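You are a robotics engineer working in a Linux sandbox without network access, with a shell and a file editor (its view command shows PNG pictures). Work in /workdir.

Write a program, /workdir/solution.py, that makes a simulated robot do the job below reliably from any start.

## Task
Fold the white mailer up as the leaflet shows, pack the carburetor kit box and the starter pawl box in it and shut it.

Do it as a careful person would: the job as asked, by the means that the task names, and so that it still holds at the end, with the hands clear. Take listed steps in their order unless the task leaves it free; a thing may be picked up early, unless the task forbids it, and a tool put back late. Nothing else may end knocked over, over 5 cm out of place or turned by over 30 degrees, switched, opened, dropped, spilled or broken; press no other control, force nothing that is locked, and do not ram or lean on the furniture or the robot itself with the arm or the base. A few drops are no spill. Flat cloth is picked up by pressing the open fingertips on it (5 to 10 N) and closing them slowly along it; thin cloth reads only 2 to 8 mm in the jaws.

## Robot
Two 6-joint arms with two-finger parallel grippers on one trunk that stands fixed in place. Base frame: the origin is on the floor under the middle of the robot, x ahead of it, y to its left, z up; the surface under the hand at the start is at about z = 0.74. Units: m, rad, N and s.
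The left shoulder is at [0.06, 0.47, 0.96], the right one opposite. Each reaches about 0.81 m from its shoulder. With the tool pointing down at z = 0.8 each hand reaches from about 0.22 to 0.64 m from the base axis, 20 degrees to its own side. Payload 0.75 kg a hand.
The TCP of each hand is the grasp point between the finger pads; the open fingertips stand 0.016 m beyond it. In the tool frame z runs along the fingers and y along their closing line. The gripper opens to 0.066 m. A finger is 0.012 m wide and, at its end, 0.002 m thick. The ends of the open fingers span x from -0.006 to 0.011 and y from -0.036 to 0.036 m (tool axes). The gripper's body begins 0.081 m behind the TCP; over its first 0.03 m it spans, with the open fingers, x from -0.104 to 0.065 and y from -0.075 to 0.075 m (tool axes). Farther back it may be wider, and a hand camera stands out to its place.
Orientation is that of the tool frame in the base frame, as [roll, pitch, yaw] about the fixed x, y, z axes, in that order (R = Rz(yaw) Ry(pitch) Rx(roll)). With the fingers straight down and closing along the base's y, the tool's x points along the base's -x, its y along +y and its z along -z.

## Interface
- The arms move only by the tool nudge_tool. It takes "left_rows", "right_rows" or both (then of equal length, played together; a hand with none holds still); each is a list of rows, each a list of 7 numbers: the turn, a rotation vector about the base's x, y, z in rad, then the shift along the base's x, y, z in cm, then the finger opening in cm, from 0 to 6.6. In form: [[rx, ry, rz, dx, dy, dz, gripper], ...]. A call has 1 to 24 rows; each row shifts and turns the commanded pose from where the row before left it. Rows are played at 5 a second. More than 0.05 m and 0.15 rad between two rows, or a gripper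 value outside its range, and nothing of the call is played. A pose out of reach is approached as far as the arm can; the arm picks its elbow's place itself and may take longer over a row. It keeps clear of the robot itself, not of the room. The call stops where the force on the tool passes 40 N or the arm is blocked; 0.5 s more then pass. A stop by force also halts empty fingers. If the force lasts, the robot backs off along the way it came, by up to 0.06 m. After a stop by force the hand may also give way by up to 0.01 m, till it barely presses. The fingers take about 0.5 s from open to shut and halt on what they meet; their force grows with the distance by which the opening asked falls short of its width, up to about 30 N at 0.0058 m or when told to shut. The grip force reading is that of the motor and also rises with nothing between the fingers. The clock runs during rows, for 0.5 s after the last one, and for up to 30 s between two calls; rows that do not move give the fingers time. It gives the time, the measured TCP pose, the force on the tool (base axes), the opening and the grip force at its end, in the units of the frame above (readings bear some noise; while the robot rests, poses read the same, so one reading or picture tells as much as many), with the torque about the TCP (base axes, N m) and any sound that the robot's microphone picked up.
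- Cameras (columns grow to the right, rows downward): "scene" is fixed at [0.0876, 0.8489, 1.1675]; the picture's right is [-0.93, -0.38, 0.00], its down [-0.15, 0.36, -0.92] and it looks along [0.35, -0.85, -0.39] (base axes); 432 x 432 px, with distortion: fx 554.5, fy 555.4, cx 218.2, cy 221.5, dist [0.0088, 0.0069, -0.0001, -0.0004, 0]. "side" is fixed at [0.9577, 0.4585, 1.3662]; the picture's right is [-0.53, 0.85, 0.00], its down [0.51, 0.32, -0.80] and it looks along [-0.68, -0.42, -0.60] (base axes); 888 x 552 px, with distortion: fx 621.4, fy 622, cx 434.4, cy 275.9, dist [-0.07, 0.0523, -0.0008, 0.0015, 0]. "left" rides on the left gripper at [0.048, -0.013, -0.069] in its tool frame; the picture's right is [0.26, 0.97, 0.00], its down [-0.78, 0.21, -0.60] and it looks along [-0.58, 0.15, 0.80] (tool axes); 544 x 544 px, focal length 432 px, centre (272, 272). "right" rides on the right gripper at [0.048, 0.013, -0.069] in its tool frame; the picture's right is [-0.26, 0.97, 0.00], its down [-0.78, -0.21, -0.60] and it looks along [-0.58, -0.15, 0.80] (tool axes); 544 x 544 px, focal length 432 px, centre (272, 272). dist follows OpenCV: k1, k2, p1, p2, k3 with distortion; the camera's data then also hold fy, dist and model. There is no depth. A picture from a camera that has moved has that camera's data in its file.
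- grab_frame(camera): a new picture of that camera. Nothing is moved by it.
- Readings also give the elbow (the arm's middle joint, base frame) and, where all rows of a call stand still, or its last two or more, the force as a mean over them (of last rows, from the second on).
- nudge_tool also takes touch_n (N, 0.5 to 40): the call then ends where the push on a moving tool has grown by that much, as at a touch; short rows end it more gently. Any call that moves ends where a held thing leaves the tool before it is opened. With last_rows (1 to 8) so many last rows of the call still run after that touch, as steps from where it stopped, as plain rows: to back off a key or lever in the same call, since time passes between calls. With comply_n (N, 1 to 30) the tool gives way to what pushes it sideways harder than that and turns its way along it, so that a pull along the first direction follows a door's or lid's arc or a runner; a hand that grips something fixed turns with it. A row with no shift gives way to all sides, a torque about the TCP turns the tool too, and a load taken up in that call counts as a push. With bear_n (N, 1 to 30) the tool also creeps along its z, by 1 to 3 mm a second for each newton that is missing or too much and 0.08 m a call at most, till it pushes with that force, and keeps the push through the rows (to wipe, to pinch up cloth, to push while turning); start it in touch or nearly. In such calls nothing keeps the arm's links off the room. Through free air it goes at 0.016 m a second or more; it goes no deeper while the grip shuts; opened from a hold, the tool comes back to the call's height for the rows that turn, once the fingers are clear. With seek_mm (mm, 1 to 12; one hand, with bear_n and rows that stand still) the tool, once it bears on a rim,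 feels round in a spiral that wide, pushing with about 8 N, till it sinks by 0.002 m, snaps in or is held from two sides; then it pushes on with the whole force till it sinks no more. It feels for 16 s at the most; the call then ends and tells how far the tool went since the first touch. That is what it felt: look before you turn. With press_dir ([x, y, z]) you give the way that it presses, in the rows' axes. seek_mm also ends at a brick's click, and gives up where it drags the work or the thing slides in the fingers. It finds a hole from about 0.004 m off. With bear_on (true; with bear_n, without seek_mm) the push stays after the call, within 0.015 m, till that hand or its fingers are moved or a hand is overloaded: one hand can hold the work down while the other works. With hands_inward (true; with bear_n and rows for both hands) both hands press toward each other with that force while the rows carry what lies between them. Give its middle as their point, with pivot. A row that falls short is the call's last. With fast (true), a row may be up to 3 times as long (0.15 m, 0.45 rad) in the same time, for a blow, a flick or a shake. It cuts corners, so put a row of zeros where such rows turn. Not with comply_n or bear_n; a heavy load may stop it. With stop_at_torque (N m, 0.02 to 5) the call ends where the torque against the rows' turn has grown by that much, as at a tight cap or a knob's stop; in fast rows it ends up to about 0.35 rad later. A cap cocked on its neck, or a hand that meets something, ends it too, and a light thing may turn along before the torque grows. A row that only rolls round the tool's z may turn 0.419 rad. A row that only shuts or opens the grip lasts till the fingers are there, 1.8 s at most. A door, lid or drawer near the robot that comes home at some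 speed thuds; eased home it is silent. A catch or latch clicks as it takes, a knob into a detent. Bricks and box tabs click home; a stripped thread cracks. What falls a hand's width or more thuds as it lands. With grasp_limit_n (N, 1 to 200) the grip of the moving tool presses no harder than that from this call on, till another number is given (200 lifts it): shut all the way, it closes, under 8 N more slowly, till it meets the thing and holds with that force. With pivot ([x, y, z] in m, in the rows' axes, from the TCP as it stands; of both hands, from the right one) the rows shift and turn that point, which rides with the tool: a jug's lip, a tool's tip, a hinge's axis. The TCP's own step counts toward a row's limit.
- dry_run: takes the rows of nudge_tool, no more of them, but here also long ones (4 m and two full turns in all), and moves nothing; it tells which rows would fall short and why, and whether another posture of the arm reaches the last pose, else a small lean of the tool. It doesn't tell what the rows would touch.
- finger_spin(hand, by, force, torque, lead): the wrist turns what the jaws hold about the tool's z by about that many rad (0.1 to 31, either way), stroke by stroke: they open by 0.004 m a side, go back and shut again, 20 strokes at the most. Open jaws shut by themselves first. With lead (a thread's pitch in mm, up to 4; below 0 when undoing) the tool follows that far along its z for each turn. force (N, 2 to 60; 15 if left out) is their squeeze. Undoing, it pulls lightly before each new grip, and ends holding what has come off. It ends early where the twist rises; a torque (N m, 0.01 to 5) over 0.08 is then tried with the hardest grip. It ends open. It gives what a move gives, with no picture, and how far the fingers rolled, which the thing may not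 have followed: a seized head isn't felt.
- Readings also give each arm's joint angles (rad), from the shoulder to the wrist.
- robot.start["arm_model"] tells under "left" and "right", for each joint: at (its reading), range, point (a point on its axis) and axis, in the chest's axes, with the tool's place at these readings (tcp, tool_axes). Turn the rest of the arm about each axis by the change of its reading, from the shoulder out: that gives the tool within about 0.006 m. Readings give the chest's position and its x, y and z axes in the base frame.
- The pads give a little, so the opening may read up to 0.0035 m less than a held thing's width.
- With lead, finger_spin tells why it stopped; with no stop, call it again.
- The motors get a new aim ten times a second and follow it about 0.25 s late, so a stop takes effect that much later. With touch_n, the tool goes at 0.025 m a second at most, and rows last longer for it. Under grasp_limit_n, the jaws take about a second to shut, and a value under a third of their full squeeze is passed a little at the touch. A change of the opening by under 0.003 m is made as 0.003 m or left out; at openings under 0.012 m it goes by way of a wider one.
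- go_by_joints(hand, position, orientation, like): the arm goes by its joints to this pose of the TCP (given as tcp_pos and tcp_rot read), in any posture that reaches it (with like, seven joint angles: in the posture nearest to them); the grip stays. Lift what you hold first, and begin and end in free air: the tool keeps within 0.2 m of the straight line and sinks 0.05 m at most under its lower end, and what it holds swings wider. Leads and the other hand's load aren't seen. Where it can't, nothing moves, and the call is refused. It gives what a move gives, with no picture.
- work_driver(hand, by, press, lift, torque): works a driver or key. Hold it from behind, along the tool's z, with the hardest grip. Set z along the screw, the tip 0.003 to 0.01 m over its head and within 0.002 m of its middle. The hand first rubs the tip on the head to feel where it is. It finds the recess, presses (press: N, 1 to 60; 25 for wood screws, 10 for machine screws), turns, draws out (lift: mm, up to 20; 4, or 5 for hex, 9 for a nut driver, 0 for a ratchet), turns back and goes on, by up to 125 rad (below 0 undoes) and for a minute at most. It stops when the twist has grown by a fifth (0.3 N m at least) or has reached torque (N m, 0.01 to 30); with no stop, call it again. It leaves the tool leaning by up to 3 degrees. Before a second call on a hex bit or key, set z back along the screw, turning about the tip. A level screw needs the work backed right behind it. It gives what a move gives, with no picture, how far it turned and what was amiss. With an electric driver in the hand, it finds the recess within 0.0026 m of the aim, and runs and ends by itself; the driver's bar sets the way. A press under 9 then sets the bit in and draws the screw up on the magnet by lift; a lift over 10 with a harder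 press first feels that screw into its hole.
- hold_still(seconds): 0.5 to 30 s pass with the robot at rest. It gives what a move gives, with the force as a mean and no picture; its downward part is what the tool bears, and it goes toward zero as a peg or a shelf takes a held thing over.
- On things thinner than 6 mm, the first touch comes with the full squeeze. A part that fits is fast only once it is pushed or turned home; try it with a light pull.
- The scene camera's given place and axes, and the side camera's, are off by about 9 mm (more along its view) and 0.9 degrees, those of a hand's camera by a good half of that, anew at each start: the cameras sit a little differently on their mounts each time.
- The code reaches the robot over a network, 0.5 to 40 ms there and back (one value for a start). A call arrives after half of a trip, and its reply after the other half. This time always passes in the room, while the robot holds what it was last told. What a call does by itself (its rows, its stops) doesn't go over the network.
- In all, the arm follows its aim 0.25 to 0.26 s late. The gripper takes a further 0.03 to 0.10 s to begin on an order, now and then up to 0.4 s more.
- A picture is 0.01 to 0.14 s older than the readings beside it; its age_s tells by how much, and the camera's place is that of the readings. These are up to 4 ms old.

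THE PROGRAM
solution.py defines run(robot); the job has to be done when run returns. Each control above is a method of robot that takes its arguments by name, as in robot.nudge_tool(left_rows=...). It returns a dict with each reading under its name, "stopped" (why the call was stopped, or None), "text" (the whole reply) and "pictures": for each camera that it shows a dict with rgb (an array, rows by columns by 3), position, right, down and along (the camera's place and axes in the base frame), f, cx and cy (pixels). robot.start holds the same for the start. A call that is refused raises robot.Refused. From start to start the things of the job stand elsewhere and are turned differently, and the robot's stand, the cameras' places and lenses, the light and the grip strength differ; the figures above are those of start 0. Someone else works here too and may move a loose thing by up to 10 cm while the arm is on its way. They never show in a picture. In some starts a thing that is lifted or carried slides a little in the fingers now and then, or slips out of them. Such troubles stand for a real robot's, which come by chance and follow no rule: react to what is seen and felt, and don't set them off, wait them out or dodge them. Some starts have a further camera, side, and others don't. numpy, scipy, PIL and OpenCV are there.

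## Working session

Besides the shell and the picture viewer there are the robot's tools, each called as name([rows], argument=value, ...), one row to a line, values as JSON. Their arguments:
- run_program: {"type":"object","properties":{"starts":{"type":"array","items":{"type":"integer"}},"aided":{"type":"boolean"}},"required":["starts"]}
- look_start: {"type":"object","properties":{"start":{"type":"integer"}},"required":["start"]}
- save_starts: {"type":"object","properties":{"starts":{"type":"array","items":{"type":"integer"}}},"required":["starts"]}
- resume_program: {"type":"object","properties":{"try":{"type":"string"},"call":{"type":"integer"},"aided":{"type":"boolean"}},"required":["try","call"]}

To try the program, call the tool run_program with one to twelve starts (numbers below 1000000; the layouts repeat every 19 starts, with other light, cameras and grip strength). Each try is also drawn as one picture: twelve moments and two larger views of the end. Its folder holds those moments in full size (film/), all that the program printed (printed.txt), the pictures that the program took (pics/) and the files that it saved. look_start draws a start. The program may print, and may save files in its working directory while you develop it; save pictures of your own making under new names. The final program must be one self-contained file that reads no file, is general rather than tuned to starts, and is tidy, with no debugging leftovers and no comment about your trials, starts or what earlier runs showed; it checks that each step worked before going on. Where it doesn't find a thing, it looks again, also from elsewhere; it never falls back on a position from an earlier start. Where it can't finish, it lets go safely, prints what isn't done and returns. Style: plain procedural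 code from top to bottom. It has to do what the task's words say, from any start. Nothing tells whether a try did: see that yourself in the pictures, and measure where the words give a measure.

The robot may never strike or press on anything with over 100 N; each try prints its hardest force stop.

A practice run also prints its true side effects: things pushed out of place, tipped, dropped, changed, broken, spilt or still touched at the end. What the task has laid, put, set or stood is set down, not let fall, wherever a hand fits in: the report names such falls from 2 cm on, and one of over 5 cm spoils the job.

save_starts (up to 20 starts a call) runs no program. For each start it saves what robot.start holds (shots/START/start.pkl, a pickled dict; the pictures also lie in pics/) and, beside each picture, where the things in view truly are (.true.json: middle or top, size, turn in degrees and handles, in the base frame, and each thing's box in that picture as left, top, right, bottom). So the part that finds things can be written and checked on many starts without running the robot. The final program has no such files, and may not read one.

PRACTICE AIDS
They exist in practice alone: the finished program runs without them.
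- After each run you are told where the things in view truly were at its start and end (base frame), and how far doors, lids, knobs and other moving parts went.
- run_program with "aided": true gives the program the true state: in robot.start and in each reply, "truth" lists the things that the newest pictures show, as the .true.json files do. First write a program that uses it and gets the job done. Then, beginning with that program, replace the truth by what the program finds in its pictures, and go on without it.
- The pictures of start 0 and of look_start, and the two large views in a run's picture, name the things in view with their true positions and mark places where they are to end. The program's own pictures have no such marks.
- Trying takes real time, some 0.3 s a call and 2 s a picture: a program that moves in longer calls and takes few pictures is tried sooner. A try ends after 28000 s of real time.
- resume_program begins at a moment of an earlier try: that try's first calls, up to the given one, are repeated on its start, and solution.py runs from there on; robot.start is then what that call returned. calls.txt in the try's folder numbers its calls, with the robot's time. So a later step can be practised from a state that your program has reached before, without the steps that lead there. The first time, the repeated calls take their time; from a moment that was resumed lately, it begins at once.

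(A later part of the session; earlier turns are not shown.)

```bash
cd /workdir; cat src/f_fold.py
```

```text
# ---------------------------------------------------------------- hands on the mailer

def spot(hand, point, axes, finger=0.0):
    """A pose given for the mailer's right side, mirrored for the left hand.

    The point (mm) lies by finger from the middle of the jaws, along their closing line.
    """
    point = np.array(point, float) - axes[:, 1] * finger
    if hand == "left":
        point, axes = point * [-1, 1, 1], np.diag([-1, 1, 1]) @ axes @ np.diag([1, -1, 1])
    return pose_at(point, axes)


def raised(pose, height):
    return pose[0] + EZ * height / 1000, pose[1]


def drawn_back(pose, distance):
    return pose[0] - pose[1][:, 2] * distance / 1000, pose[1]


def lifted(pose, height):
    """Off a pressed place: straight up at first, then along a steep tool's own axis."""
    return drawn_back(raised(pose, 6), height - 6) if pose[1][2, 2] < -0.86 else raised(pose, height)


def touch_down(hand, pose):
    """Lower the hand to this pose, and on until it is held up. How much higher (mm) that was."""
    move(free=True, **{hand: lifted(pose, 20)})
    move(step=5, free=True, **{hand: lifted(pose, 12)})
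    move(step=5, **{hand: raised(pose, 6)})
    lag = min((tip(hand)[0] - pose[0])[2] * 1000 - 6, 2)
    for depth in (3.5, 6, 8.5, 11):
        move(step=4, **{hand: raised(pose, -depth)})
        height = (tip(hand)[0] - pose[0])[2] * 1000
        if height + depth > max(lag, 0) + 3:
            break
    return height


def hold_down(hand, x, y, axes, opening, force=12.0, height=40):
    """Press the card on the table with both fingertips."""
    pose = spot(hand, (x, y, 4), axes)
    fly(hand, lifted(pose, height), opening)
    pose = ARM[hand]["held"] = raised(pose, touch_down(hand, pose))
    move(step=4, **{hand: pressed(hand, pose, -EZ * force)})


def hold_floor(hand, x, y, lean, force=18.0):
    hold_down(hand, x, y, turn(EX, lean) @ tilted(180, 0, -90), OPEN, force)


def let_go(hand, height=45):
    move(step=20, **{hand: [lifted(ARM[hand]["held"], 8), lifted(ARM[hand]["held"], height)]})


def pry(hand, edge, spin, radius, height, force):
    """Set one open finger on the table against a panel's side edge, push, and draw the edge up."""
    def at_edge(depth, z):
        return spot(hand, (edge[0] - depth, edge[1], z), tilted(180, 10, spin), -OPEN / 2 * np.sign(spin))

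    fly(hand, at_edge(-6, 40), OPEN)
    table = touch_down(hand, at_edge(-6, 0))
    way = unit(at_edge(1, 0)[0] - at_edge(0, 0)[0])
    push = (pressed(hand, at_edge(0, 0), way * force)[0] - at_edge(0, 0)[0]) @ way * 1000
    move(step=3, **{hand: [at_edge(-4, table - 2)] + [at_edge(push, table - 1.5)] * 3})
    trace(("in", round(push)), hand)
    move(step=2, **{hand: [at_edge(push * (1 - 0.5 * t * t) + radius - np.sqrt(radius ** 2 - (t * height) ** 2), t * height)
                           for t in (0.25, 0.5, 0.75, 1)]})
    trace("up", hand)
    move(step=8, **{hand: [at_edge(-12, height), at_edge(-12, height + 25)]})
    return table


def on_arc(x, hinge, radius, angle, behind=1.4):
    """A point on the outer face of a wall that turns about the level line Y = hinge."""
    c, s = np.cos(np.radians(angle)), np.sin(np.radians(angle))
    return np.array([x, hinge + np.sign(hinge) * (radius * c + behind * s), 1.4 + radius * s - behind * c])


def start_wall(hand, end):
    """Bend an ear of the front (end -1) or back wall (1) up, slide a finger on under the wall, and lift that."""
    def under(angle, out=0.0):
        axes = tilted(180, np.interp(angle, [6, 92], [55, 74]), 90 - max(end, 0) * 0.45 * max(angle - 20, 0))
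        point = on_arc(72 + out, 51.5 * end, 56, angle, 1.4 + 3 * np.sin(np.radians(angle)))
        return spot(hand, point, axes, -OPEN / 2)

    hold_floor(OTHER[hand], *((22, -12, 7) if end > 0 else (30, 4, 16)))
    pry(hand, (131.5, 72 if end > 0 else -88), 90 * end, 46.5, 33, 6.5)
    fly(hand, raised(under(3, 75), 30))
    move(free=True, step=10, **{hand: under(3, 75)})
    move(step=6, **{hand: [under(3, 12), under(6)]})
    trace("under", hand)
    move(step=6, **{hand: [under(angle) for angle in (18, 30, 45, 60, 75, 90, 100)]})
    NOW["reply"] = NOW["robot"].hold_still(seconds=3)
    trace("lift", hand)
    move(step=10, **{hand: [under(70), under(46), under(44, 75), raised(under(44, 75), 40)]})
    NOW["folds"].update({"back" if end > 0 else "front": 47, "%s %s ear" % (hand, "back" if end > 0 else "front"): 22})
    let_go(OTHER[hand])
    trace("out", hand)


def bend_wall(hand, on_wall, end, first, last):
    """Push a wall round its crease until the fingertips have come to the last angle, and keep it there a while.

    Each aim lies beyond the wall by as much as the soft arm fell short of the one before.
    """
    lead = np.zeros(3)
    for angle in [*np.linspace(first, last - 8, 7), *np.arange(last - 4, last + 16, 2)]:
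        pose = on_wall(angle)
        if not move(step=6, **{hand: (pose[0] + lead, pose[1])}):
            raise Stuck("the %s hand was held up" % hand)
        _, y, z = in_mailer(tip(hand)[0])
        if np.degrees(np.arctan2(z - 1.4, y * end - 51.5)) > last - 1:
            break
        if angle < last - 6:
            lead += pose[0] - tip(hand)[0]
            lead *= 0.02 / max(0.02, np.linalg.norm(lead))
    NOW["reply"] = NOW["robot"].hold_still(seconds=4)
    trace(("flat", angle), hand)


def hold_side(hand):
    hold_down(hand, 146, 0, tilted(180, 38, 0), OPEN, 22)


def flatten_back():
    """Fold the back wall far down over the floor by its lid, so that it springs back to upright."""
    def on_lid(angle, out=0.0):
        slope = np.radians(angle + np.interp(angle, [34, 125, 150], [0, 6, 0]))
        up = np.interp(angle, [105, 150], [32, -6])
        point = on_arc(55, 51.5, 69.2, angle, 0) + [0, up * np.cos(slope) + 4 * np.sin(slope), up * np.sin(slope) - 4 * np.cos(slope)]
        axes = tilted(np.interp(angle, [90, 150], [195, 180]), np.interp(angle, [35, 60, 90, 150], [77, 82, 70, 42]), 0)
        return spot("right", point - unit(axes[:, 2] * [1, 1, 0]) * out, axes)

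    first = min(NOW["folds"]["back"] - 6, 70)
    hold_side("left")
    fly("right", raised(on_lid(first, 95), 15), 0)
    move(free=True, step=10, right=on_lid(first, 95))
    move(step=10, right=on_lid(first))
    bend_wall("right", on_lid, 1, first + 14, 146 if first < 60 else 151)
    move(step=12, right=[on_lid(angle) for angle in (145, 130, 110, 90, 76)] + [on_lid(74, 80)])
    NOW["folds"].update({"back": 87, "lid": 2, "left back ear": -19, "right back ear": -19})
    let_go("left")
    trace("out", "right")


def flatten_front():
    """Fold the front wall far down over the floor, so that it springs back to upright."""
    def on_front(angle):
        axes = turn(EX, np.interp(angle, [50, 150], [5, 24])) @ tilted(180, 0, -90)
        point = on_arc(-15, -51.5, np.interp(angle, [40, 60, 140], [64, 58, 54]), angle, np.interp(angle, [40, 90, 175], [12, 7, 3]))
        return spot("right", point, axes)

    first = min(NOW["folds"]["front"] - 12, 60)
    hold_side("left")
    start = on_front(first)
    start = (start[0] + at(0, -14, 0) - at(0, 0, 0), start[1])
    fly("right", raised(start, 30), 0)
    move(free=True, step=10, right=start)
    bend_wall("right", on_front, -1, first + 4, 152 if first < 55 else 156)
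    move(step=10, right=[on_front(angle) for angle in (140, 120, 100, 75)] + [raised(on_front(68), 70)])
    NOW["folds"].update({"front": 87, "left front ear": -10, "right front ear": -16})
    let_go("left")
    trace("out", "right")


def on_panel(name, folds, x, y, behind):
    """A point (mm, in the mailer's frame) behind a panel, with these folds changed, and the way to push it on."""
    R, t = panel_frames(np.zeros(3), {**NOW["folds"], **folds})[name]
    return R @ [x, y, -behind] + (t - EZ * TABLE) * 1000, R[:, 2]


def stage_of(hand, point, axes, finger, opening, force):
    """One finger (+1 or -1 along the closing line) at a point, pushing with a force given in the mailer's frame."""
    return (spot(hand, point, axes, finger * opening / 2), float(opening),
            rot(EZ * NOW["place"][2]) @ (force * np.array([-SIDE[hand], 1, 1])))


def sweep(hand, stages, most=0.016):
    """Push through (pose, opening, force) stages, aiming beyond each by as much as the arm fell short of the last."""
    lead = np.zeros(3)
    for pose, opening, force in stages:
        aim = pressed(hand, pose, force)
        if not move(step=6, grips={hand: opening}, **{hand: (aim[0] + lead, pose[1])}):
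            raise Stuck("the %s hand was held up" % hand)
        lead = 0.5 * lead + 0.7 * (pose[0] - tip(hand)[0])
        lead *= most / max(most, np.linalg.norm(lead))
        trace(round(opening), hand)


def fold_ear(hand, end):
    """Sweep an ear in with one finger, then pinch it flat on its wall, so that it springs back to square."""
    wall = "back" if end > 0 else "front"
    ear = "right %s ear" % wall

    def stage(angle, reach, behind, spare, force):
        height = np.interp(angle, [45, 100], [13, 33 if end > 0 else 24])
        axes = tilted(177, np.interp(angle, [45, 100], [50, 66])) if end > 0 else tilted(184, 46)
        point, way = on_panel(ear, {ear: angle}, 85 + reach, (51 + height) * end, behind)
        point[2] = height
        opening = (on_panel(wall, {}, 60, (51 + height) * end, spare)[0] - point)[1] * end
        return stage_of(hand, point, axes, end, np.clip(opening, 14 * (angle < 170), OPEN), way * force)

    first, stand = min(NOW["folds"]["%s %s ear" % (hand, wall)], 80), NOW["folds"][wall]
    hold_floor(OTHER[hand], 20, 2, 15, 22)
    start, opening, _ = stage(first - 8, 34, 22 if first < 30 else 12, 18 * (first > 30), 0)
    fly(hand, drawn_back(start, 50), opening)
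    move(free=True, **{hand: start})
    sweep(hand, [stage(*figures) for figures in ((-10, 36, 10, 18, 2), (15, 36, 6, 18, 3), (45, 36, 4, 18, 3), (75, 35, 3, 18, 2.5),
                                                 (100, 34, 3, 10, 2.5), (125, 33, 3, 4, 2), (150, 31, 3, 2, 1)) if figures[0] > first])
    move(step=6, grips={hand: 0}, **{hand: stage(178, 30, 3, 2, 0)[0]})
    NOW["reply"] = NOW["robot"].hold_still(seconds=3)
    trace("pinch", hand)
    NOW["folds"][wall] = 91  # let go from the inner side, the wall rests more upright
    for pose, opening, _ in (stage(140, 33, 5, 1.4, 0), stage(92, 38, 8, 1.4, 0), stage(92, 38, 8, 16, 0)):
        move(step=8, grips={hand: opening}, **{hand: pose})
        trace(round(opening), hand)
    move(**{hand: drawn_back(pose, 60)})
    NOW["folds"].update({wall: max(stand, 86), "%s %s ear" % (hand, wall): 98})
    let_go(OTHER[hand], 90)
    trace("out", hand)


def on_side(hand, rise, roll, reach, axes, finger, opening, force, inward=0.0, y=-17):
    point, way = on_panel("right inner", {"right outer": rise, "right top": roll / 2, "right inner": roll / 2}, 164.1 + reach, y, 1.4)
    if opening is None:
        opening = np.clip(90 + np.interp(roll, [90, 150], [12, 1]) - point[0], 0, OPEN)
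    return stage_of(hand, point, axes, finger, opening, way * force + np.cross(way, EY) * inward)


def front_grip(hand, x=45, tilt=22):
    return spot(hand, on_panel("front", {}, x, -101, 0)[0], turn(EX, 90 - NOW["folds"]["front"]) @ tilted(180, tilt, 0))


def take_front(hand):
    """Pinch the raised front wall."""
    pose = front_grip(hand)
    fly(hand, raised(pose, 40), 40)
    move(free=True, step=10, **{hand: pose})
    grip(options={"grasp_limit_n": 200}, **{hand: 0})
    trace(gap(hand), hand)
    ARM[hand]["held"] = pose


def leave_front(hand):
    stand = NOW["folds"]["front"]
    NOW["folds"]["front"] = 91
    move(step=6, **{hand: [ARM[hand]["held"], front_grip(hand)]})
    grip(**{hand: 30})
    move(**{hand: raised(front_grip(hand), 45)})
    NOW["folds"]["front"] = stand


def raise_side(hand):
    """Tip the mailer up by its front wall, put a finger under a side, and push that up and over against the ears."""
    def stage(rise, roll, reach, tilt, force):
        return on_side(hand, rise, roll, reach, tilted(180, tilt, 90), -1, OPEN, force)

    def tipped(degrees):
        R, hinge = turn(at(1000, 0, 0) - at(0, 0, 0), -degrees), at(0, 51.5, 0)
        return hinge + R @ (held[0] - hinge), R @ held[1]

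    holder = OTHER[hand]
    take_front(holder)
    held = ARM[holder]["held"]
    fly(hand, raised(stage(2, 0, 88, 50, 0)[0], 30), OPEN)
    move(free=True, step=10, **{hand: stage(2, 0, 88, 50, 0)[0]})
    move(step=8, **{holder: [tipped(9), tipped(18)]})
    trace("tipped", holder, hand)
    move(step=8, **{hand: stage(2, 0, 52, 50, 0)[0]})
    trace("under", hand)
    move(step=6, **{holder: [tipped(9), held, pressed(holder, held, -EZ * 9)], hand: [stage(rise, 0, 52, 51, 0)[0] for rise in (5, 8, 10)]})
    trace("down", holder, hand)
    sweep(hand, [stage(*figures) for figures in ((28, 0, 52, 52, 1), (48, 0, 50, 55, 1.5), (70, 0, 50, 58, 1.5), (90, 3, 50, 60, 2),
                                                 (92, 25, 50, 60, 4), (92, 50, 50, 60, 4), (92, 70, 50, 63, 3.5))])
    NOW["reply"] = NOW["robot"].hold_still(seconds=2)
    back = [stage(*figures)[0] for figures in ((92, 40, 52, 60, 0), (70, 25, 55, 60, 0), (42, 22, 55, 58, 0))]
    move(step=12, **{hand: back + [drawn_back(back[-1], 50)]})
    NOW["folds"].update({hand + " outer": 48, hand + " top": 29, hand + " inner": 2})
    leave_front(holder)
    trace("out", hand)


def hold_astride(hand):
    hold_down(hand, 94, 3, turn(EX, 16) @ tilted(180, -3, -90), OPEN, 24, 90)


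def lock_side(hand):
    """Roll a raised side's inner half down over the ears, and pinch the two halves till the tab drops into its slot."""
    def axes(tilt):
        return turn(EX, 16) @ tilted(180, tilt, -90)

    def stage(rise, roll, reach, tilt, opening, force):
        return on_side(hand, rise, roll, reach, axes(tilt), -1, opening, force, y=0)

    def on_outer(rise, tilt, behind, force):
        point, way = on_panel("right outer", {"right outer": rise}, 88.2 + 52, 0, behind)
        return stage_of(hand, point, axes(tilt), 1, OPEN, way * force)

    hold_astride(OTHER[hand])
    if NOW["folds"][hand + " inner"] < 30:
        start = stage(38, 20, 52, 12, OPEN, 0)[0]
        fly(hand, (start[0] + (spot(hand, (12, 0, 0), axes(0))[0] - at(0, 0, 0)), start[1]), OPEN)
        sweep(hand, [stage(*figures) for figures in ((62, 30, 52, 15, OPEN, 1.5), (88, 36, 52, 18, OPEN, 2), (92, 55, 48, 18, OPEN, 3),
                                                     (92, 76, 45, 16, OPEN, 3.5), (92, 98, 48, 14, None, 3))])
    else:
        rise = NOW["folds"][hand + " outer"]
        start = on_outer(rise, 42, 16, 0)[0]
        fly(hand, drawn_back(start, 50), OPEN)
        move(free=True, step=10, **{hand: start})
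        sweep(hand, [on_outer(angle, tilt, 1.4, 2) for angle, tilt in ((66, 40), (80, 36), (91, 30)) if angle > rise])
    sweep(hand, [stage(91, 120, 52, 11, None, 3), stage(90, 145, 56, 8, None, 2)])
    clicks = NOW["clicks"]
    for force in (9, 9, 14, 14):
        move(step=6, grips={hand: 34}, options={"grasp_limit_n": 200}, **{hand: spot(hand, (74, 0, 11), axes(0))})
        move(step=2.5, grips={hand: 0}, **{hand: spot(hand, (82, 0, 16), axes(0))})
        trace(("pinch", gap(hand)), hand)
        if gap(hand) < 13:
            move(step=3, **{hand: pressed(hand, (tip(hand)[0], ARM[hand]["goal"][1]), -EZ * force)})
            for limit in (10, 6, 3, 2):
                grip(5, {"grasp_limit_n": limit}, **{hand: 0})
                trace((limit, gap(hand)), hand)
        if NOW["clicks"] > clicks:
            break
    grip(3, {"grasp_limit_n": 200}, **{hand: 30})
    move(**{hand: drawn_back(spot(hand, (82, 0, 16), axes(0)), 85)})
    if NOW["clicks"] > clicks:
        top = spot(hand, (83, 0, 72), axes(0))
        move(grips={hand: 0}, **{hand: raised(top, 25)})
        top = raised(top, touch_down(hand, top))
        move(step=4, **{hand: pressed(hand, top, -EZ * 16)})
        trace("top", hand)
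        move(**{hand: [raised(top, 10), raised(top, 50)]})
        NOW["locked"].append(hand)
    NOW["folds"].update({hand + " outer": 90, hand + " top": 90, hand + " inner": 90})
    let_go(OTHER[hand], 90)
    trace("out", hand)


def outline_points(place):
    """The corners of all panels in the base frame, with the mailer at that place."""
    return np.vstack([t + PANEL_POINTS[name] @ R.T for name, (R, t) in panel_frames(place, NOW["folds"]).items()])


def on_the_way(start, goal, share):
    """A place part of the way to another, turning about the blank's middle and keeping off the leaflet."""
    def middle(yaw):
        return np.array([-np.sin(yaw), np.cos(yaw), 0]) * 0.06

    yaw = start[2] + share * ((goal[2] - start[2] + np.pi) % (2 * np.pi) - np.pi)
    place = (1 - share) * (start + middle(start[2])) + share * (goal + middle(goal[2])) - middle(yaw)
    place[2] = yaw
    x, _, z = outline_points(place).T
    return place - EX * max((x - NOW["leaflet"] - 0.3 * (z - TABLE)).max() + 0.005, 0)


def is_at(goal, distance=0.012, degrees=4.0):
    off = on_the_way(NOW["place"], goal, 1) - NOW["place"]
    return np.hypot(*off[:2]) < distance and abs(off[2]) < np.radians(degrees)


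def drag(goal):
    """Slide the mailer toward a place under the pressing fingertips of both hands, as far as they can go."""
    def pressing(hand, place, point):
        return np.array([*place[:2], TABLE]) + rot(EZ * place[2]) @ point / 1000, tilted(65 * SIDE[hand], 0)

    def fits(hand, point):
        poses = [pressing(hand, place, point) for place in places]
        return (off_card(point) < -14 and (NOW["folds"].get("back", 0) < 10 or point[1] < 10)
                and all(reachable(hand, pose) and 0.24 < pose[0][0] < NOW["leaflet"] - 0.07 for pose in poses))

    start, pairs = NOW["place"], []
    for share in (1.4, 1, 0.75, 0.5, 0.35, 0.2, 0.1):
        places = [on_the_way(start, goal, share * t) for t in (0, 0.25, 0.5, 0.75, 1)]
        if abs(places[-1][2] - start[2]) > np.radians(56):
            continue
        across = rot(-EZ * places[2][2]) @ EY * 100
        middles = sorted(lattice([-120, -60], [120, 160], 15), key=lambda p: np.hypot(p[0], p[1] - 25))
        pairs = ({hand: np.r_[middle, 4] + across * side for hand, side in SIDE.items()} for middle in middles)
        points = next((pair for pair in pairs if all(fits(hand, pair[hand]) for hand in SIDE)), None)
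        if points:
            break
    else:
        raise Stuck("the hands do not reach the mailer")
    park(*SIDE)
    for hand in SIDE:
        fly(hand, raised(pressing(hand, start, points[hand]), 40), 0)
    for hand in SIDE:
        points[hand][2] += touch_down(hand, pressing(hand, start, points[hand]))
    lead = {hand: np.zeros(3) for hand in SIDE}
    for count, place in enumerate([start] + places[1:] + places[-1:]):
        poses = {hand: pressing(hand, place, points[hand]) for hand in SIDE}
        move(step=8, **{hand: (pressed(hand, poses[hand], -EZ * 9)[0] + lead[hand], poses[hand][1]) for hand in SIDE})
        for hand in SIDE:
            lead[hand] = np.clip(lead[hand] + (poses[hand][0] - tip(hand)[0]) * [0.7, 0.7, 0] * (count > 0), -0.015, 0.015)
    NOW["place"] = places[-1]
    trace(("dragged", share), *SIDE)
    move(step=20, **{hand: [raised(poses[hand], height) for height in (10, 70)] for hand in SIDE})


def slide_by_wall(hand, place):
    """Take the raised front wall and slide the mailer to another place."""
    def on_wall():
        return spot(hand, on_panel("front", {}, 32, -98, 0)[0], turn(EX, 90 - NOW["folds"]["front"]) @ tilted(180, 0, 0))

    start = NOW["place"]
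    park(OTHER[hand])
    fly(hand, drawn_back(on_wall(), 50), 40)
    move(free=True, step=10, **{hand: on_wall()})
    grip(**{hand: 0})
    trace(gap(hand), hand)
    poses = []
    for t in (0.25, 0.5, 0.75, 1):
        NOW["place"] = on_the_way(start, place, t)
        poses.append(on_wall())
    move(step=8, **{hand: poses})
    trace("slid", hand)
    grip(**{hand: 30})
    move(**{hand: drawn_back(on_wall(), 50)})
```

```bash
cd /workdir; cat dev/lib.py dev/exp.py dev/off.py dev/clear.py dev/d8.py dev/d6.py dev/ed.py; cat dev/brief.sh dev/part.sh
```

```text
import glob as _g
for _f in sorted(_g.glob('/workdir/src/[a-y]_*.py')): exec(compile(open(_f).read(),_f,'exec'),globals())
import pickle,json,os,time
np.set_printoptions(suppress=True,linewidth=200,precision=3)
TN={'front wall':'front','back wall':'back','lid':'lid','tuck flap':'flap'}
for _w in SIDE: TN.update({_w+' front ear':_w+' front ear',_w+' back ear':_w+' back ear',_w+' outer wall':_w+' outer',_w+' wall top':_w+' top',_w+' inner wall':_w+' inner',_w+' lid wing':_w+' wing'})
def truth_of(things):
    th={t['name']:t for t in things}; m=th.get('white mailer')
    return (np.array([*m['centre'][:2],np.radians(m['yaw'])]) if m else None),{TN[n[13:]]:t['now'] for n,t in th.items() if 'now' in t},th
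def shot_truth(i):
    return truth_of([t for f in _g.glob(f'/workdir/shots/{i}/pics/*.true.json') for t in json.load(open(f))['things']])
from lib import *
import lib
LOG=open('log.txt','w')
def pr(*a):
    print(*[np.round(x,1).tolist() if isinstance(x,np.ndarray) else (round(float(x),3) if isinstance(x,(float,np.floating)) else x) for x in a],file=LOG,flush=True)
def short(n): return ''.join(w[0] for w in n.split()).upper() if ' ' in n else n
def T(*names):
    pl,f,th=truth_of(NOW.get('truth',[]))
    s=' '.join(f'{short(n)}={v:.{int(abs(v)<6)}f}' for n,v in f.items() if (not names and abs(v)>3.5) or any(k in n for k in names))
    if pl is not None and 'tref' in NOW:
        pl=to_cal(pl); d=in_mailer(np.r_[pl[:2],th['white mailer']['centre'][2]]); s+=f" |d {d[0]:.0f} {d[1]:.0f} {d[2]:.0f} {(np.degrees(pl[2]-NOW['place'][2])+180)%360-180:.0f} t{th['white mailer']['tilt']}"
    return s
def H(h): 
    r=NOW['reply']; p=in_mailer(tip(h)[0]); g=in_mailer(ARM[h]['goal'][0])
    return f"{h[0]}:({p[0]:.0f},{p[1]:.0f},{p[2]:.1f}) e({p[0]-g[0]:.0f},{p[1]-g[1]:.0f},{p[2]-g[2]:.0f}) F{np.round(np.array(r[h+'_wrist_force'])@rot(EZ*NOW['place'][2])).astype(int).tolist()}".replace(', ',',')+(' STOP '+r['stopped'][:60] if r['stopped'] else '')
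def setup(robot,tag):
    begin(Proxy(robot)); fn=f'/workdir/dev/cal_{tag}.pkl'
    if os.path.exists(fn):
        c=pickle.load(open(fn,'rb'))
        for h in SIDE: ARM[h].update(cal=c[h][0],mount=c[h][1]); ARM[h]['goal']=tip(h)
        NOW['place']=c['place']
        away()
    else:
        e=calibrate(); pr('cal',e,NOW['place'].tolist()); 
        for h in SIDE: pr(h,ARM[h]['cal']*1000)
        pickle.dump(dict(place=NOW['place'],**{h:(ARM[h]['cal'],ARM[h]['mount']) for h in SIDE}),open(fn,'wb'))
    t=truth_of(robot.start['truth'])[0]; NOW['toff']=NOW['place']-t
def true_place():
    pl=truth_of(NOW['truth'])[0]; return pl+NOW['toff']

def finger(x,y,z,R,opening=66.0):
    """pose that puts the lower finger's end at x,y,z"""
    p,A=pose_at((x,y,z),R); return p+A[:,1]*opening/2000*np.sign(A[2,1]),A
def FH(h,opening=66.0):
    p,A=tip(h); g,B=ARM[h]['goal']; s=np.sign(B[2,1]); p=in_mailer(p-A[:,1]*opening/2000*s); g=in_mailer(g-B[:,1]*opening/2000*s)
    return f"{h[0]}f:({p[0]:.0f},{p[1]:.0f},{p[2]:.1f}) e({p[0]-g[0]:.0f},{p[1]-g[1]:.0f},{p[2]-g[2]:.1f}) F{np.round(np.array(NOW['reply'][h+'_wrist_force'])@rot(EZ*NOW['place'][2])).astype(int).tolist()}".replace(', ',',')

import copy
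class Proxy:
    def __init__(s,robot,n=0): s.r=robot; s.start=robot.start; s.Refused=robot.Refused; s.n=n; s.log=[]
    def __getattr__(s,name):
        f=getattr(s.r,name)
        def g(**k):
            s.n+=1; r=f(**k)
            if name=='go_by_joints' and s.n>3: pr('GBJ',k['hand'],r['stopped'])
            if name=='nudge_tool':
                s.log.append(({h:ARM[h]['command'] for h in SIDE},{a:b for a,b in r.items() if a not in('pictures','truth')}))
                snd=[l for l in r['text'].split('\n') if 'sound' in l.lower() or 'click' in l.lower()]
                if snd: pr('SOUND',snd)
                if any('out of reach' in k for k in r): pr('REACH',[k for k in r if 'out of reach' in k][0][:40])
                if r['stopped']: pr('STOPPED',r['stopped'][:NOW.get('stoplen',100)])
            if 'truth' in r: NOW['truth']=r['truth']
            return r
        return g
def ck(name,say=True):
    n=NOW['robot'].n
    if say: pr('CK',name,n,'t',NOW['reply']['t'])
    now={k:v for k,v in NOW.items() if k not in('robot','views')}; now['reply']={k:v for k,v in now['reply'].items() if k!='pictures'}
    pickle.dump((n,now,{h:dict(a,pictures=[]) for h,a in ARM.items()}),open(f'ck_{n}.pkl','wb'))
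def resume(robot,run,n):
    n,now,arm=pickle.load(open(_g.glob(f'/workdir/runs/{run}*/ck_{n}.pkl')[0],'rb'))
    NOW.update(now); ARM.update(arm); NOW['robot']=Proxy(robot,n)
def dump(): pickle.dump((NOW['robot'].log,ARM),open('calls.pkl','wb'))
def FM(f): return rot(EZ*NOW['place'][2])@np.array(f,float)
def hold(s): NOW['reply']=NOW['robot'].hold_still(seconds=s)
def EH(side='right'):
    f=truth_of(NOW['truth'])[1]; a=np.radians(np.cumsum([f.get(side+' '+n,np.nan) for n in('outer','top','inner')]))
    return f"edge {88.2+np.cos(a)@[69.1,6.8,67.4]:.1f},{np.sin(a)@[69.1,6.8,67.4]:.1f}"
def trace(tag,*hands):
    pr(' ',tag,*[H(h) for h in hands],T())
lib.trace=trace
def to_cal(p):
    t,c=NOW['tref']; d=c[2]-t[2]; return np.r_[c[:2]+rot(EZ*d)[:2,:2]@(np.array(p[:2])-t[:2]),p[2]+d]
def true_look(*doubt):
    if 'tref' not in NOW: return
    tr=[]; NOW['tag']=('look',NOW['robot'].n,doubt,NOW['place'].copy(),dict(NOW['folds']),list(NOW['packed']),NOW['tref'])
    for h in outward(SIDE): fly(h,look_pose(h),OPEN)
    for n in ('left','right')+tuple(n for n in FIXED if n in NOW['robot'].start['pictures']): snap(n); tr+=NOW['truth']
    NOW['unseen']=[d for d in doubt if d not in truth_of(tr)[1]]
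    if NOW['unseen']: pr('UNSEEN',NOW['unseen'])
    NOW['tag']=None; NOW['truth']=tr; pl,f,th=truth_of(tr); old=NOW['place']
    if pl is not None: NOW['place']=to_cal(pl); NOW['place'][2]=old[2]+(NOW['place'][2]-old[2]+np.pi)%(2*np.pi)-np.pi
    NOW['folds'].update(f); pr('LOOK',NOW['robot'].n,NOW['place']*[1000,1000,57.3],'moved',(NOW['place']-old)*[1000,1000,57.3],T().split('|')[0])
    ck('auto',False)
def true_box(name):
    h='left' if 'carb' in name else 'right'; th=truth_of(NOW['robot'].start['truth'])[2]
    guess=NOW['boxes'][name]['middle'] if name in NOW['boxes'] else np.array(th[name]['centre'])
    NOW['tag']=('box',name,NOW['place'].copy(),dict(NOW['folds']),NOW['tref']); park(OTHER[h])
    for v in (-45,45):
        pose=view_pose(h,guess,tilted(heading(h,guess)+v,0),0.27)
        if roomy(h,pose): fly(h,pose,OPEN); snap(h)
    NOW['tag']=None; t=truth_of(NOW['truth'])[2][name]; p=to_cal([*t['centre'][:2],np.radians(t['yaw'])])
    NOW['boxes'][name]=dict(middle=np.r_[p[:2],t['centre'][2]],yaw=p[2],size=np.array(t['size'])); pr('BOX',name[:4],p*[1000,1000,57.3],t['tilt'])
_cal=lib.calibrate
def aided_cal(a):
    NOW['tag']=('cal',len(a)); r=_cal(a); NOW['tag']=None
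    if 'truth' in NOW:
        t=truth_of([x for p in REC[-6:] for x in p['truth']])[0]; c=NOW['place'].copy(); t[2]=c[2]+(t[2]-c[2]+np.pi)%(2*np.pi)-np.pi
        NOW['tref']=(t,c); pr('toff',(c-t)*[1000,1000,57.3])
    return r
lib.calibrate=aided_cal
def use_truth(): lib.look=true_look; lib.look_for_box=true_box
def F(n): return truth_of(NOW['truth'])[1].get(n,np.nan)
def away():
    for h in SIDE: fly(h,park_pose(h))

_play=lib.play
def dev_play(paths,grips=None,free=False,**o):
    import inspect
    where=[f'{f.function}:{f.lineno}' for f in inspect.stack()[1:5] if f.function not in('move','fly','<module>')][:1]
    for h,path in paths.items():
        if OTHER[h] in paths: continue
        pl,bx,lf=NOW['place'],NOW['boxes'],NOW['leaflet']; NOW.update(place=None,boxes={},leaflet=9)
        pts,rad=obstacles(h); lib.TABLE=0
        g=ARM[h]['grip'] if not grips or h not in grips else float(np.broadcast_to(grips[h],len(path))[-1])
        qs=np.array([joints_for_tip(h,p) for p in path])
        c=min(room(h,q,hand_blocks(h,g),pts,rad) for q in qs[::-2])
        lib.TABLE=0.74; NOW.update(place=pl,boxes=bx,leaflet=lf)
        if c<0.008: pr('   TIGHT',h,where,round(c*1000))
        if qs[:,2].min()<0.5 or abs(qs[:,3]).max()>2.75 or qs[:,4].min()<0.22 or qs[:,4].max()>2.05 or abs(qs[:,5]).max()>2.97: pr('   JOINTS',h,where,qs[:,2:].min(0),qs[:,2:].max(0))
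    return _play(paths,grips,free,**o)
lib.play=dev_play
BOXN={'carb':'carburetor kit box','pawl':'starter pawl box'}
def true_boxes():
    th=truth_of(NOW['truth'])[2]
    for k,n in BOXN.items():
        if n in th: NOW['boxes'][k]=dict(middle=np.array(th[n]['centre'])+[*NOW['toff'][:2],0],yaw=np.radians(th[n]['yaw']),size=np.array(th[n]['size']))
def B():
    th=truth_of(NOW['truth'])[2]
    return ' '.join(f"{k}{np.round(in_mailer(np.array(th[n]['centre'])+[*NOW['toff'][:2],0])).tolist()} y{th[n]['yaw']-np.degrees(NOW['place'][2]):.0f} t{th[n]['tilt']}" for k,n in BOXN.items() if n in th)
# recording of pictures for offline vision work
REC=[]
_snap=lib.snap
def rec_snap(name):
    p=_snap(name); REC.append(dict({k:v for k,v in p.items() if k!='rgb'},png=cv2.imencode('.png',p['rgb'])[1].tobytes(),truth=NOW.get('truth'),tag=NOW.get('tag'),
        hands={h:(joints(h),gap(h)) for h in SIDE},cam=camera_of(p),mount=ARM[name]['mount'] if name in SIDE else None,t=NOW['reply']['t'])); return p
lib.snap=snap=rec_snap
def save_rec(**k): pickle.dump(dict(pics=REC,arm={h:dict(a,pictures=[]) for h,a in ARM.items()},now={a:b for a,b in NOW.items() if a not in('robot','views','reply')},**k),open('rec.pkl','wb'))
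def load_rec(run):
    d=pickle.load(open(_g.glob(f'/workdir/runs/{run}*/rec.pkl')[0],'rb'))
    for p in d['pics']: p['rgb']=cv2.imdecode(np.frombuffer(p.pop('png'),np.uint8),1)
    ARM.update(d['arm']); NOW.clear(); NOW.update(d['now']); return d
import glob as _g

def go(robot,first=0,last=9,back=None):
    t0=time.time()
    try:
        if back: resume(robot,*back)
        else: begin(Proxy(robot))
        for st in STAGES[first:last]: st()
        pr('DONE')
    except Stuck as e: pr('FAILED',str(e))
    except Exception as e:
        import traceback; pr(traceback.format_exc())
    finally:
        pr('calls',NOW['robot'].n,'pics',len(REC),'cpu',round(time.process_time()),'real',round(time.time()-t0)); save_rec(start=robot.start.get('truth'))
"""Fake robot for offline checks of the motions."""
import os,sys
sys.path.insert(0,'/workdir/dev'); os.chdir('/workdir/pics')
import exp
from exp import *
import clear
exp.LOG=sys.stdout
class Fake:
    Refused=ValueError
    def hold_still(s,**k): return NOW['reply']
WORST={}; WATCH=[None]
def fake_play(paths,grips=None,free=False,**o):
    for h,p in paths.items():
        ARM[h]['goal']=p[-1]; ARM[h]['aim']=joints_for_tip(h,p[-1])
        if grips and h in grips: ARM[h]['grip']=float(np.broadcast_to(grips[h],len(p))[-1])
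    return True
exp._play=fake_play
lib.tip=lambda h:ARM[h]['goal']; lib.joints=lambda h:joints_for_tip(h,ARM[h]['goal']); lib.gap=lambda h:ARM[h]['grip']
lib.trace=lambda *a:None; lib.pressed=lambda h,p,f:p; lib.settle=lambda *a,**k:None
def _td(h,p): lib.move(**{h:p}); return 0
lib.touch_down=_td
def start(x=0.37,y=0,yaw=-104,folds={},leaflet=0.58):
    clear.offline(x,y,yaw); NOW.update(robot=Fake(),reply={'stopped':None},folds=dict(folds),boxes={},leaflet=leaflet)
    for h in SIDE: ARM[h].update(goal=park_pose(h),grip=66)
def rep(tag,folds={},limit=8,**poses):
    clear.report(tag,{h:p[0] for h,p in poses.items()},{h:p[1] for h,p in poses.items()},dict(NOW['folds'],**folds),limit)
from lib import *
from scipy.spatial import ConvexHull
import itertools
def box(x,y,z): return np.array(list(itertools.product(x,y,z)),float)
def parts(hand,gap):
    P={}
    for s in(-1,1):
        f=[[x,s*(gap/2+y),z] for z,xs,ys in((0,(-5,5),(0,2.3)),(-50,(-24,18),(5,25)),(-62,(-30,26),(6,28)),(-92,(-23,18),(7,28))) for x in xs for y in ys]
        P['f+' if s>0 else 'f-']=np.array(f,float)
    c=-13*SIDE[hand]
    P.update(rail=box((-24,26),(-77,77),(-90,-117)),cam=box((20,63),(c-12,c+12),(-87,-109)),block=box((-115,-40),(-35,35),(-110,-155)),motor=box((-42,20),(-38,38),(-117,-230)))
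    return P
_c={}
def hulls(hand,gap):
    k=(hand,round(gap))
    if k not in _c:
        out={}
        for n,v in parts(hand,gap).items():
            h=ConvexHull(v); pts=[a+(b-a)*t for s in h.simplices for a,b in itertools.combinations(v[s],2) for t in np.linspace(0,1,9)]
            out[n]=(np.unique(np.round(h.equations,5),axis=0),np.unique(np.round(pts,1),axis=0))
        _c[k]=out
    return _c[k]
PP={}
for n,(_,_,_,poly) in PANELS.items():
    poly=np.array(poly,np.float32); lo,hi=poly.min(0),poly.max(0)
    g=[(x,y) for x in np.arange(lo[0],hi[0],5) for y in np.arange(lo[1],hi[1],5) if cv2.pointPolygonTest(poly,(float(x),float(y)),False)>0]
    g+=[a+(b-a)*t for a,b in zip(poly,np.roll(poly,-1,0)) for t in np.linspace(0,1,int(np.linalg.norm(b-a)/3)+2)]
    PP[n]=np.c_[np.array(g),np.zeros(len(g))]/1000
def sd(pts,pose,eq): 
    l=(pts-pose[0])@pose[1]*1000; return (l@eq[:,:3].T+eq[:,3]).max(1).min()
def clearance(poses,gaps,place=None,folds=None,skip=()):
    out={}
    def put(k,v): out[k]=min(out.get(k,1e9),v)
    W={h:{n:poses[h][0]+p/1000@poses[h][1].T for n,(e,p) in hulls(h,gaps[h]).items()} for h in poses}
    for h in poses:
        for n,p in W[h].items():
            if n[0]!='f': put(f'{h[0]}.{n}/table',(p[:,2].min()-TABLE)*1000)
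            put(f'{h[0]}.{n}/platform',np.maximum(p[:,0]-0.17,p[:,2]-0.825).min()*1000)
    if len(poses)==2:
        for a,b in(('left','right'),('right','left')):
            for n,(e,_) in hulls(a,gaps[a]).items():
                for m,p in W[b].items(): put(f'l.{n}/r.{m}' if a=='left' else f'l.{m}/r.{n}',sd(p,poses[a],e))
    if folds is not None:
        for name,(R,t) in panel_frames(place,folds).items():
            pts=PP[name]@R.T+t
            for h in poses:
                for n,(e,_) in hulls(h,gaps[h]).items():
                    if n[0]=='f' and pts[:,2].max()<TABLE+0.003: continue
                    put(f'{h[0]}.{n}/{name}',sd(pts,poses[h],e)-1.4)
    return out
def qinfo(h,pose):
    q=joints_for_tip(h,pose); return f"{h[0]}q[{q[2]:.1f} {q[3]:.1f} {q[4]:.1f} {q[5]:.1f}]"
def report(tag,poses,gaps,folds,limit=12):
    c=clearance(poses,gaps,NOW['place'],folds)
    print(tag,*[qinfo(h,p) for h,p in poses.items()],' '.join(f'{k}={v:.0f}' for k,v in sorted(c.items(),key=lambda kv:kv[1])[:7] if v<limit))
def offline(x=0.36,y=0,yaw=-90):
    for h in SIDE: ARM[h]=dict(cal=np.zeros(15),mount=nominal_mount(h))
    NOW['place']=np.array([x,y,np.radians(yaw)])
from off import *
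F={n:0. for n in PANELS}; F.update({'back':86,'front':86,'lid':2,'right outer':52,'right top':41,'right inner':68}); F.update({h+' '+w+' ear':98 for h in SIDE for w in('front','back')})
start(0.36,0,-90,F,0.6); NOW.update(clicks=0,locked=[],carrying=None)
_m=lib.move
def mv(step=15,grips=None,free=False,options=None,**g):
    _m(step,grips,free,options,**g)
    if 'right' in g: rep('',{},8,right=(ARM['right']['goal'],ARM['right']['grip']),left=(ARM['left']['goal'],66))
lib.move=mv
lock_side('right')
from off import *
import off
start(0.37,0,-105,dict.fromkeys(PANELS,0.0),0.6)
NOW.update(carrying=None,clicks=0,locked=[],packed=[])
def fl(*d):
    for h in outward(SIDE): lib.fly(h,look_pose(h),OPEN)
    NOW['clicks']=0
lib.look=fl
_g=lib.grip
def g2(rows=3,options=None,**o):
    _g(rows,options,**o)
    if options and options.get('grasp_limit_n')==2: NOW['clicks']+=1
    if options and options.get('grasp_limit_n')==10 and 'want' in NOW:
        for h in o: ARM[h]['grip']=NOW['want']
lib.grip=g2
def lb(n):
    NOW['boxes'][n]=dict(middle=np.array([.53,.29,.749]),yaw=1.57,size=np.array([.085,.052,.018])) if 'carb' in n else dict(middle=np.array([.39,-.41,.75]),yaw=-.8,size=np.array([.065,.042,.02]))
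    NOW['want']=NOW['boxes'][n]['size'][1]*1000-1
lib.look_for_box=lb
lib.trace=lambda t,*a: print(t) if isinstance(t,tuple) and t[0] in('STEP','STUCK') else None
for st in STAGES[1:]: st()
print('done')
def sub(f,a,b):
    f='/workdir/'+f; s=open(f).read(); assert s.count(a)==1,(f,a,s.count(a)); open(f,'w').write(s.replace(a,b))
def between(f,a,b,new):
    f='/workdir/'+f; s=open(f).read(); assert s.count(a)==1,(f,a,s.count(a)); i=s.index(a); j=s.index(b,i) if b else len(s); open(f,'w').write(s[:i]+new+s[j:])
#!/bin/bash
# usage: brief.sh run-prefix : the log without the fine trace
for d in /workdir/runs/$1*/; do echo $d; grep -E "LOOK|STEP|STUCK|FAILED|DONE|BOX|toff|cal|STOP|REACH|JOINTS|TIGHT|leaflet|blank|aside|dragged|rror|File" $d/log.txt | sed -E 's/ [LR][FB]E=(9[6-9]|10[0-2])\b//g; s/ [LR][IOT]=(8[6-9]|9[0-3])\b//g; s/ [LR][FB]E=(89|90)\b//g; s/ (front|back)=(89|90)\b//g; s/ lid=[0-6]\.[0-9]//; s/ \|d .*//; s/(STEP.[^)]*\)).*/\1/; s/np.float64//g' | uniq; done
#!/bin/bash
# usage: part.sh run "from pattern" nlines
cat /workdir/runs/$1*/log.txt | grep -m1 -A$3 -E "$2" | sed -E 's/ [LR][FB]E=(9[7-9]|10[01])\b//g; s/ [LR][IOT]=(8[5-9]|9[0-4])\b//g; s/ [LR][FB]E=(89|90)\b//g; s/ (front|back)=(89|90)\b//g; s/ lid=[0-6]\.[0-9]//; s/ \|d -?0 -?[01] [12] -?0 t0//; s/np.float64//g; s/ [LR]W=9[89]//g'
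```

```bash
cd /workdir/dev; sed -i 's/^    if .right. in g: rep.*/&\n    return True/' d8.py; python d8.py 2>&1 | cut -c1-230 | head -24
```

```text
 rq[2.2 2.0 0.4 1.9] lq[1.6 -0.4 0.8 -1.8] r.f-/right inner=-2
 rq[2.1 1.8 0.3 2.1] lq[1.6 -0.4 0.8 -1.8] r.f+/right top=-6 r.f+/right inner=-6 r.f+/right outer=-4 r.f-/right inner=4
 rq[2.0 1.4 0.2 2.6] lq[1.6 -0.4 0.8 -1.8] r.f+/right inner=-7 r.f+/right top=-1 r.f+/right outer=5
   JOINTS right ['mv:6'] [2.0, 0.6, 0.2, -2.9] [2.0, 1.0, 0.2, 3.0]
 rq[2.0 0.6 0.2 -2.9] lq[1.6 -0.4 0.8 -1.8] r.f+/right inner=-6 r.f+/right back ear=7 r.f+/right front ear=7 r.f+/right top=8
 rq[1.7 -0.2 0.5 -2.0] lq[1.6 -0.4 0.8 -1.8] r.f+/right inner=-9 r.f+/right top=6
 rq[1.7 -0.3 0.6 -1.9] lq[1.6 -0.4 0.8 -1.8] r.f+/right inner=-11 r.f+/right top=3 r.f+/right outer=5
   TIGHT right ['mv:6'] 8
 rq[1.6 -0.4 0.7 -1.9] lq[1.6 -0.4 0.8 -1.8] r.f+/right inner=-13 r.f+/right outer=-0 r.rail/right inner=5 l.rail/r.rail=8
 rq[1.6 -0.4 0.7 -1.9] lq[1.6 -0.4 0.8 -1.8] r.f+/right inner=-12 r.f-/right inner=-12 r.f-/right front ear=-4 r.f-/right back ear=0 r.f+/right back ear=2 r.f+/right front ear=2 r.f-/right outer=8
 rq[1.6 -0.4 0.7 -1.9] lq[1.6 -0.4 0.8 -1.8] r.f+/right inner=-12 r.f-/right inner=-12 r.f-/right front ear=-4 r.f-/right back ear=0 r.f+/right back ear=2 r.f+/right front ear=2 r.f-/right outer=8
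   TIGHT right ['mv:6'] 8
 rq[1.6 -0.4 0.7 -1.9] lq[1.6 -0.4 0.8 -1.8] r.f+/right inner=-13 r.f+/right outer=-0 r.rail/right inner=5 l.rail/r.rail=8
 rq[1.6 -0.4 0.7 -1.9] lq[1.6 -0.4 0.8 -1.8] r.f+/right inner=-12 r.f-/right inner=-12 r.f-/right front ear=-4 r.f-/right back ear=0 r.f+/right back ear=2 r.f+/right front ear=2 r.f-/right outer=8
 rq[1.6 -0.4 0.7 -1.9] lq[1.6 -0.4 0.8 -1.8] r.f+/right inner=-12 r.f-/right inner=-12 r.f-/right front ear=-4 r.f-/right back ear=0 r.f+/right back ear=2 r.f+/right front ear=2 r.f-/right outer=8
   TIGHT right ['mv:6'] 8
 rq[1.6 -0.4 0.7 -1.9] lq[1.6 -0.4 0.8 -1.8] r.f+/right inner=-13 r.f+/right outer=-0 r.rail/right inner=5 l.rail/r.rail=8
 rq[1.6 -0.4 0.7 -1.9] lq[1.6 -0.4 0.8 -1.8] r.f+/right inner=-12 r.f-/right inner=-12 r.f-/right front ear=-4 r.f-/right back ear=0 r.f+/right back ear=2 r.f+/right front ear=2 r.f-/right outer=8
 rq[1.6 -0.4 0.7 -1.9] lq[1.6 -0.4 0.8 -1.8] r.f+/right inner=-12 r.f-/right inner=-12 r.f-/right front ear=-4 r.f-/right back ear=0 r.f+/right back ear=2 r.f+/right front ear=2 r.f-/right outer=8
   TIGHT right ['mv:6'] 8
 rq[1.6 -0.4 0.7 -1.9] lq[1.6 -0.4 0.8 -1.8] r.f+/right inner=-13 r.f+/right outer=-0 r.rail/right inner=5 l.rail/r.rail=8
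 rq[1.6 -0.4 0.7 -1.9] lq[1.6 -0.4 0.8 -1.8] r.f+/right inner=-12 r.f-/right inner=-12 r.f-/right front ear=-4 r.f-/right back ear=0 r.f+/right back ear=2 r.f+/right front ear=2 r.f-/right outer=8
 rq[1.6 -0.4 0.7 -1.9] lq[1.6 -0.4 0.8 -1.8] r.f+/right inner=-12 r.f-/right inner=-12 r.f-/right front ear=-4 r.f-/right back ear=0 r.f+/right back ear=2 r.f+/right front ear=2 r.f-/right outer=8
 rq[1.7 -0.3 0.9 -1.9] lq[1.6 -0.4 0.8 -1.8] 
```

```bash
cd /workdir; bash dev/part.sh 055_start0 "lock the right" 60 | cut -c1-220
```

```text
  ('STEP', 'lock the right side') RT=30 RO=50 front=79
  66 r:(152,2,112.6) e(1,1,-1) F[4,-4,1] RT=30 front=79 RO=64 back=80 |d 1 -0 1 0 t0
  66 r:(92,1,110.3) e(1,1,-0) F[5,-4,0] RT=34 front=79 |d 1 -0 1 0 t0
  66 r:(73,2,93.8) e(0,2,2) F[5,-4,3] RI=7 RT=49 front=79 |d 1 -0 1 0 t0
  66 r:(69,2,76.0) e(-2,2,2) F[6,-3,1] RT=66 RI=10 front=79 |d 1 -0 1 0 t0
  66 r:(69,3,58.0) e(-1,1,1) F[6,-4,3] RT=79 RI=21 front=79 back=80 |d 1 -0 1 0 t0
  61 r:(67,4,43.0) e(-2,1,3) F[6,-2,4] RT=76 RI=44 front=79 back=80 |d 1 -0 1 0 t0
  43 r:(71,2,24.9) e(-2,2,2) F[5,-3,3] RI=72 RT=74 front=79 back=80 |d 1 -0 1 0 t0
   TIGHT right ['lock_side:296'] 8
  ('pinch', 8.3) r:(85,4,12.0) e(3,4,-4) F[-9,7,-9] RI=111 RT=69 front=79 back=80 |d -1 0 2 0 t0
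  (10, 8.3) r:(85,4,12.0) e(-7,5,11) F[-1,-1,14] RI=112 RT=68 front=80 back=80 |d -1 0 1 0 t0
  (6, 8.3) r:(85,4,12.0) e(-7,5,11) F[-1,-1,14] RI=112 RT=68 front=80 back=80 |d -1 0 1 0 t0
  (3, 8.3) r:(85,4,12.0) e(-7,5,11) F[-2,-1,14] RI=112 RT=68 front=80 back=80 |d -1 0 1 0 t0
  (2, 8.3) r:(85,4,12.0) e(-7,5,11) F[-1,0,14] RI=112 RT=68 front=80 back=80 |d -1 0 1 0 t0
  ('pinch', 8.3) r:(83,2,11.8) e(1,2,-4) F[-11,7,-11] RI=114 RT=66 front=80 back=80 |d -3 1 3 0 t1
  (10, 8.7) r:(83,1,9.4) e(-6,4,8) F[0,-2,10] RI=114 RT=66 front=80 back=80 |d -2 0 1 0 t0
  (6, 8.9) r:(83,1,9.3) e(-6,4,8) F[-2,0,9] RI=113 RT=67 front=80 back=80 |d -2 0 1 0 t0
  (3, 9.1) r:(83,0,7.5) e(-6,3,7) F[-4,1,6] RI=113 RT=67 front=80 back=80 |d -2 0 1 0 t0
  (2, 9.1) r:(83,0,7.3) e(-6,3,6) F[-4,1,6] RI=113 RT=67 front=80 back=80 |d -2 0 1 0 t0
  ('pinch', 8.3) r:(82,1,11.9) e(-0,1,-4) F[-13,8,-12] RI=115 RT=65 front=80 back=80 |d -4 1 2 0 t1
  (10, 8.7) r:(82,0,9.5) e(-10,7,14) F[-3,0,14] RI=113 RT=67 front=80 back=80 |d -3 0 1 0 t0
  (6, 8.9) r:(82,-1,7.0) e(-10,6,12) F[-3,1,9] RI=113 RT=67 front=80 back=80 |d -3 0 1 0 t0
  (3, 9.299999999999999) r:(82,-2,3.9) e(-10,5,9) F[-5,3,7] RI=111 RT=69 front=80 back=80 |d -3 0 1 0 t0
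  (2, 9.2) r:(82,-2,3.8) e(-10,5,9) F[-5,2,7] RI=111 RT=69 front=80 back=80 |d -3 0 1 0 t0
  ('pinch', 8.3) r:(81,3,13.8) e(-1,3,-2) F[-13,7,-8] RI=114 RT=66 front=80 back=80 |d -5 1 2 0 t0
  (10, 8.7) r:(81,2,11.6) e(-11,8,15) F[-3,1,14] RI=112 RT=68 front=80 back=80 |d -5 1 1 0 t0
  (6, 9.0) r:(81,1,8.2) e(-10,7,11) F[-7,3,9] RI=112 RT=68 front=80 back=80 |d -5 1 1 0 t0
  (3, 9.299999999999999) r:(81,-2,3.9) e(-10,3,7) F[-3,0,4] RI=112 RT=68 front=80 back=80 |d -4 1 1 0 t0
  (2, 9.299999999999999) r:(81,-2,3.9) e(-10,3,7) F[-4,1,4] RI=112 RT=68 front=80 back=80 |d -4 1 1 0 t0
  out r:(82,-22,100.7) e(-0,2,3) F[-1,0,-4] RI=68 RT=41 RFE=88 RO=52 RBE=88 front=80 |d -5 1 1 0 t0
LOOK 503 [361.4, 1.0, -88.5] moved [1.0, 5.0, 0.0] RI=68 RT=41 RFE=88 RO=52 RBE=88 
  ('STEP', 'lock the right side') RI=68 RT=41 RFE=88 RO=52 RBE=88
  66 r:(152,3,112.8) e(1,2,-1) F[5,-4,0] RT=41 RI=68 front=80 RO=52 back=80 RFE=88 |d 2 2 1 0 t0
  66 r:(92,-0,110.5) e(1,-0,-0) F[6,-4,2] RI=68 RT=41 RFE=88 RBE=88 RO=52 front=80 |d 2 2 1 0 t0
  66 r:(73,1,92.0) e(-0,-0,0) F[6,-3,2] RI=68 RT=41 RFE=88 RBE=88 RO=52 front=80 |d 2 2 1 0 t0
  66 r:(70,2,80.0) e(-2,1,5) F[7,-6,8] RI=73 RFE=92 RT=44 RBE=92 RO=52 front=80 |d 2 2 1 0 t0
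  66 r:(56,3,80.7) e(-13,0,26) F[12,-12,26] RI=58 RFE=130 RT=58 RBE=130 RO=62 front=84 |d 2 2 1 0 t0
STOPPED stopped in row 4 (right hand): the force on the tool passed its limit at 41 N (the readings are from
  ('STUCK', 'the right hand was held up') RI=62 RT=54 RFE=148 RO=66 RBE=148 front=87 |d 2 2 1 0 t0
GBJ left None
GBJ right None
LOOK 528 [364.4, 0.0, -88.5] moved [3.0, -1.0, 0.0] RI=66 RT=41 RO=52 front=84 
  ('STEP', 'lock the right side') RI=66 RT=41 RO=52 front=84
  66 r:(152,1,114.0) e(1,-0,0) F[5,-4,0] RT=41 RI=66 front=84 RO=52 back=85 |d 2 1 1 1 t0
  66 r:(92,1,109.8) e(1,-0,-0) F[6,-4,0] RI=66 RT=41 RO=52 front=84 |d 2 1 1 1 t0
  66 r:(75,1,92.3) e(2,-0,0) F[5,-3,0] RI=66 RT=41 RO=52 |d 2 1 1 1 t0
  66 r:(72,2,78.1) e(1,0,4) F[7,-5,5] RI=74 RT=45 RO=51 front=84 |d 2 1 1 1 t0
  66 r:(62,4,77.9) e(-5,1,22) F[17,-15,26] RI=50 RFE=137 RT=68 RBE=138 RO=55 front=86 |d 1 2 1 1 t0
STOPPED stopped in row 3 (right hand): the force on the tool passed its limit at 40 N (the readings are from
  ('STUCK', 'the right hand was held up') RI=60 RT=58 RFE=144 RBE=145 RO=58 front=87 |d 0 2 1 1 t0
GBJ left None
GBJ right None
LOOK 552 [367.4, 1.0, -86.5] moved [3.0, 1.0, 2.0] RI=68 RT=41 RO=52 front=85 
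FAILED could not lock the right side
calls 552 pics 102 cpu 21 real 996
```

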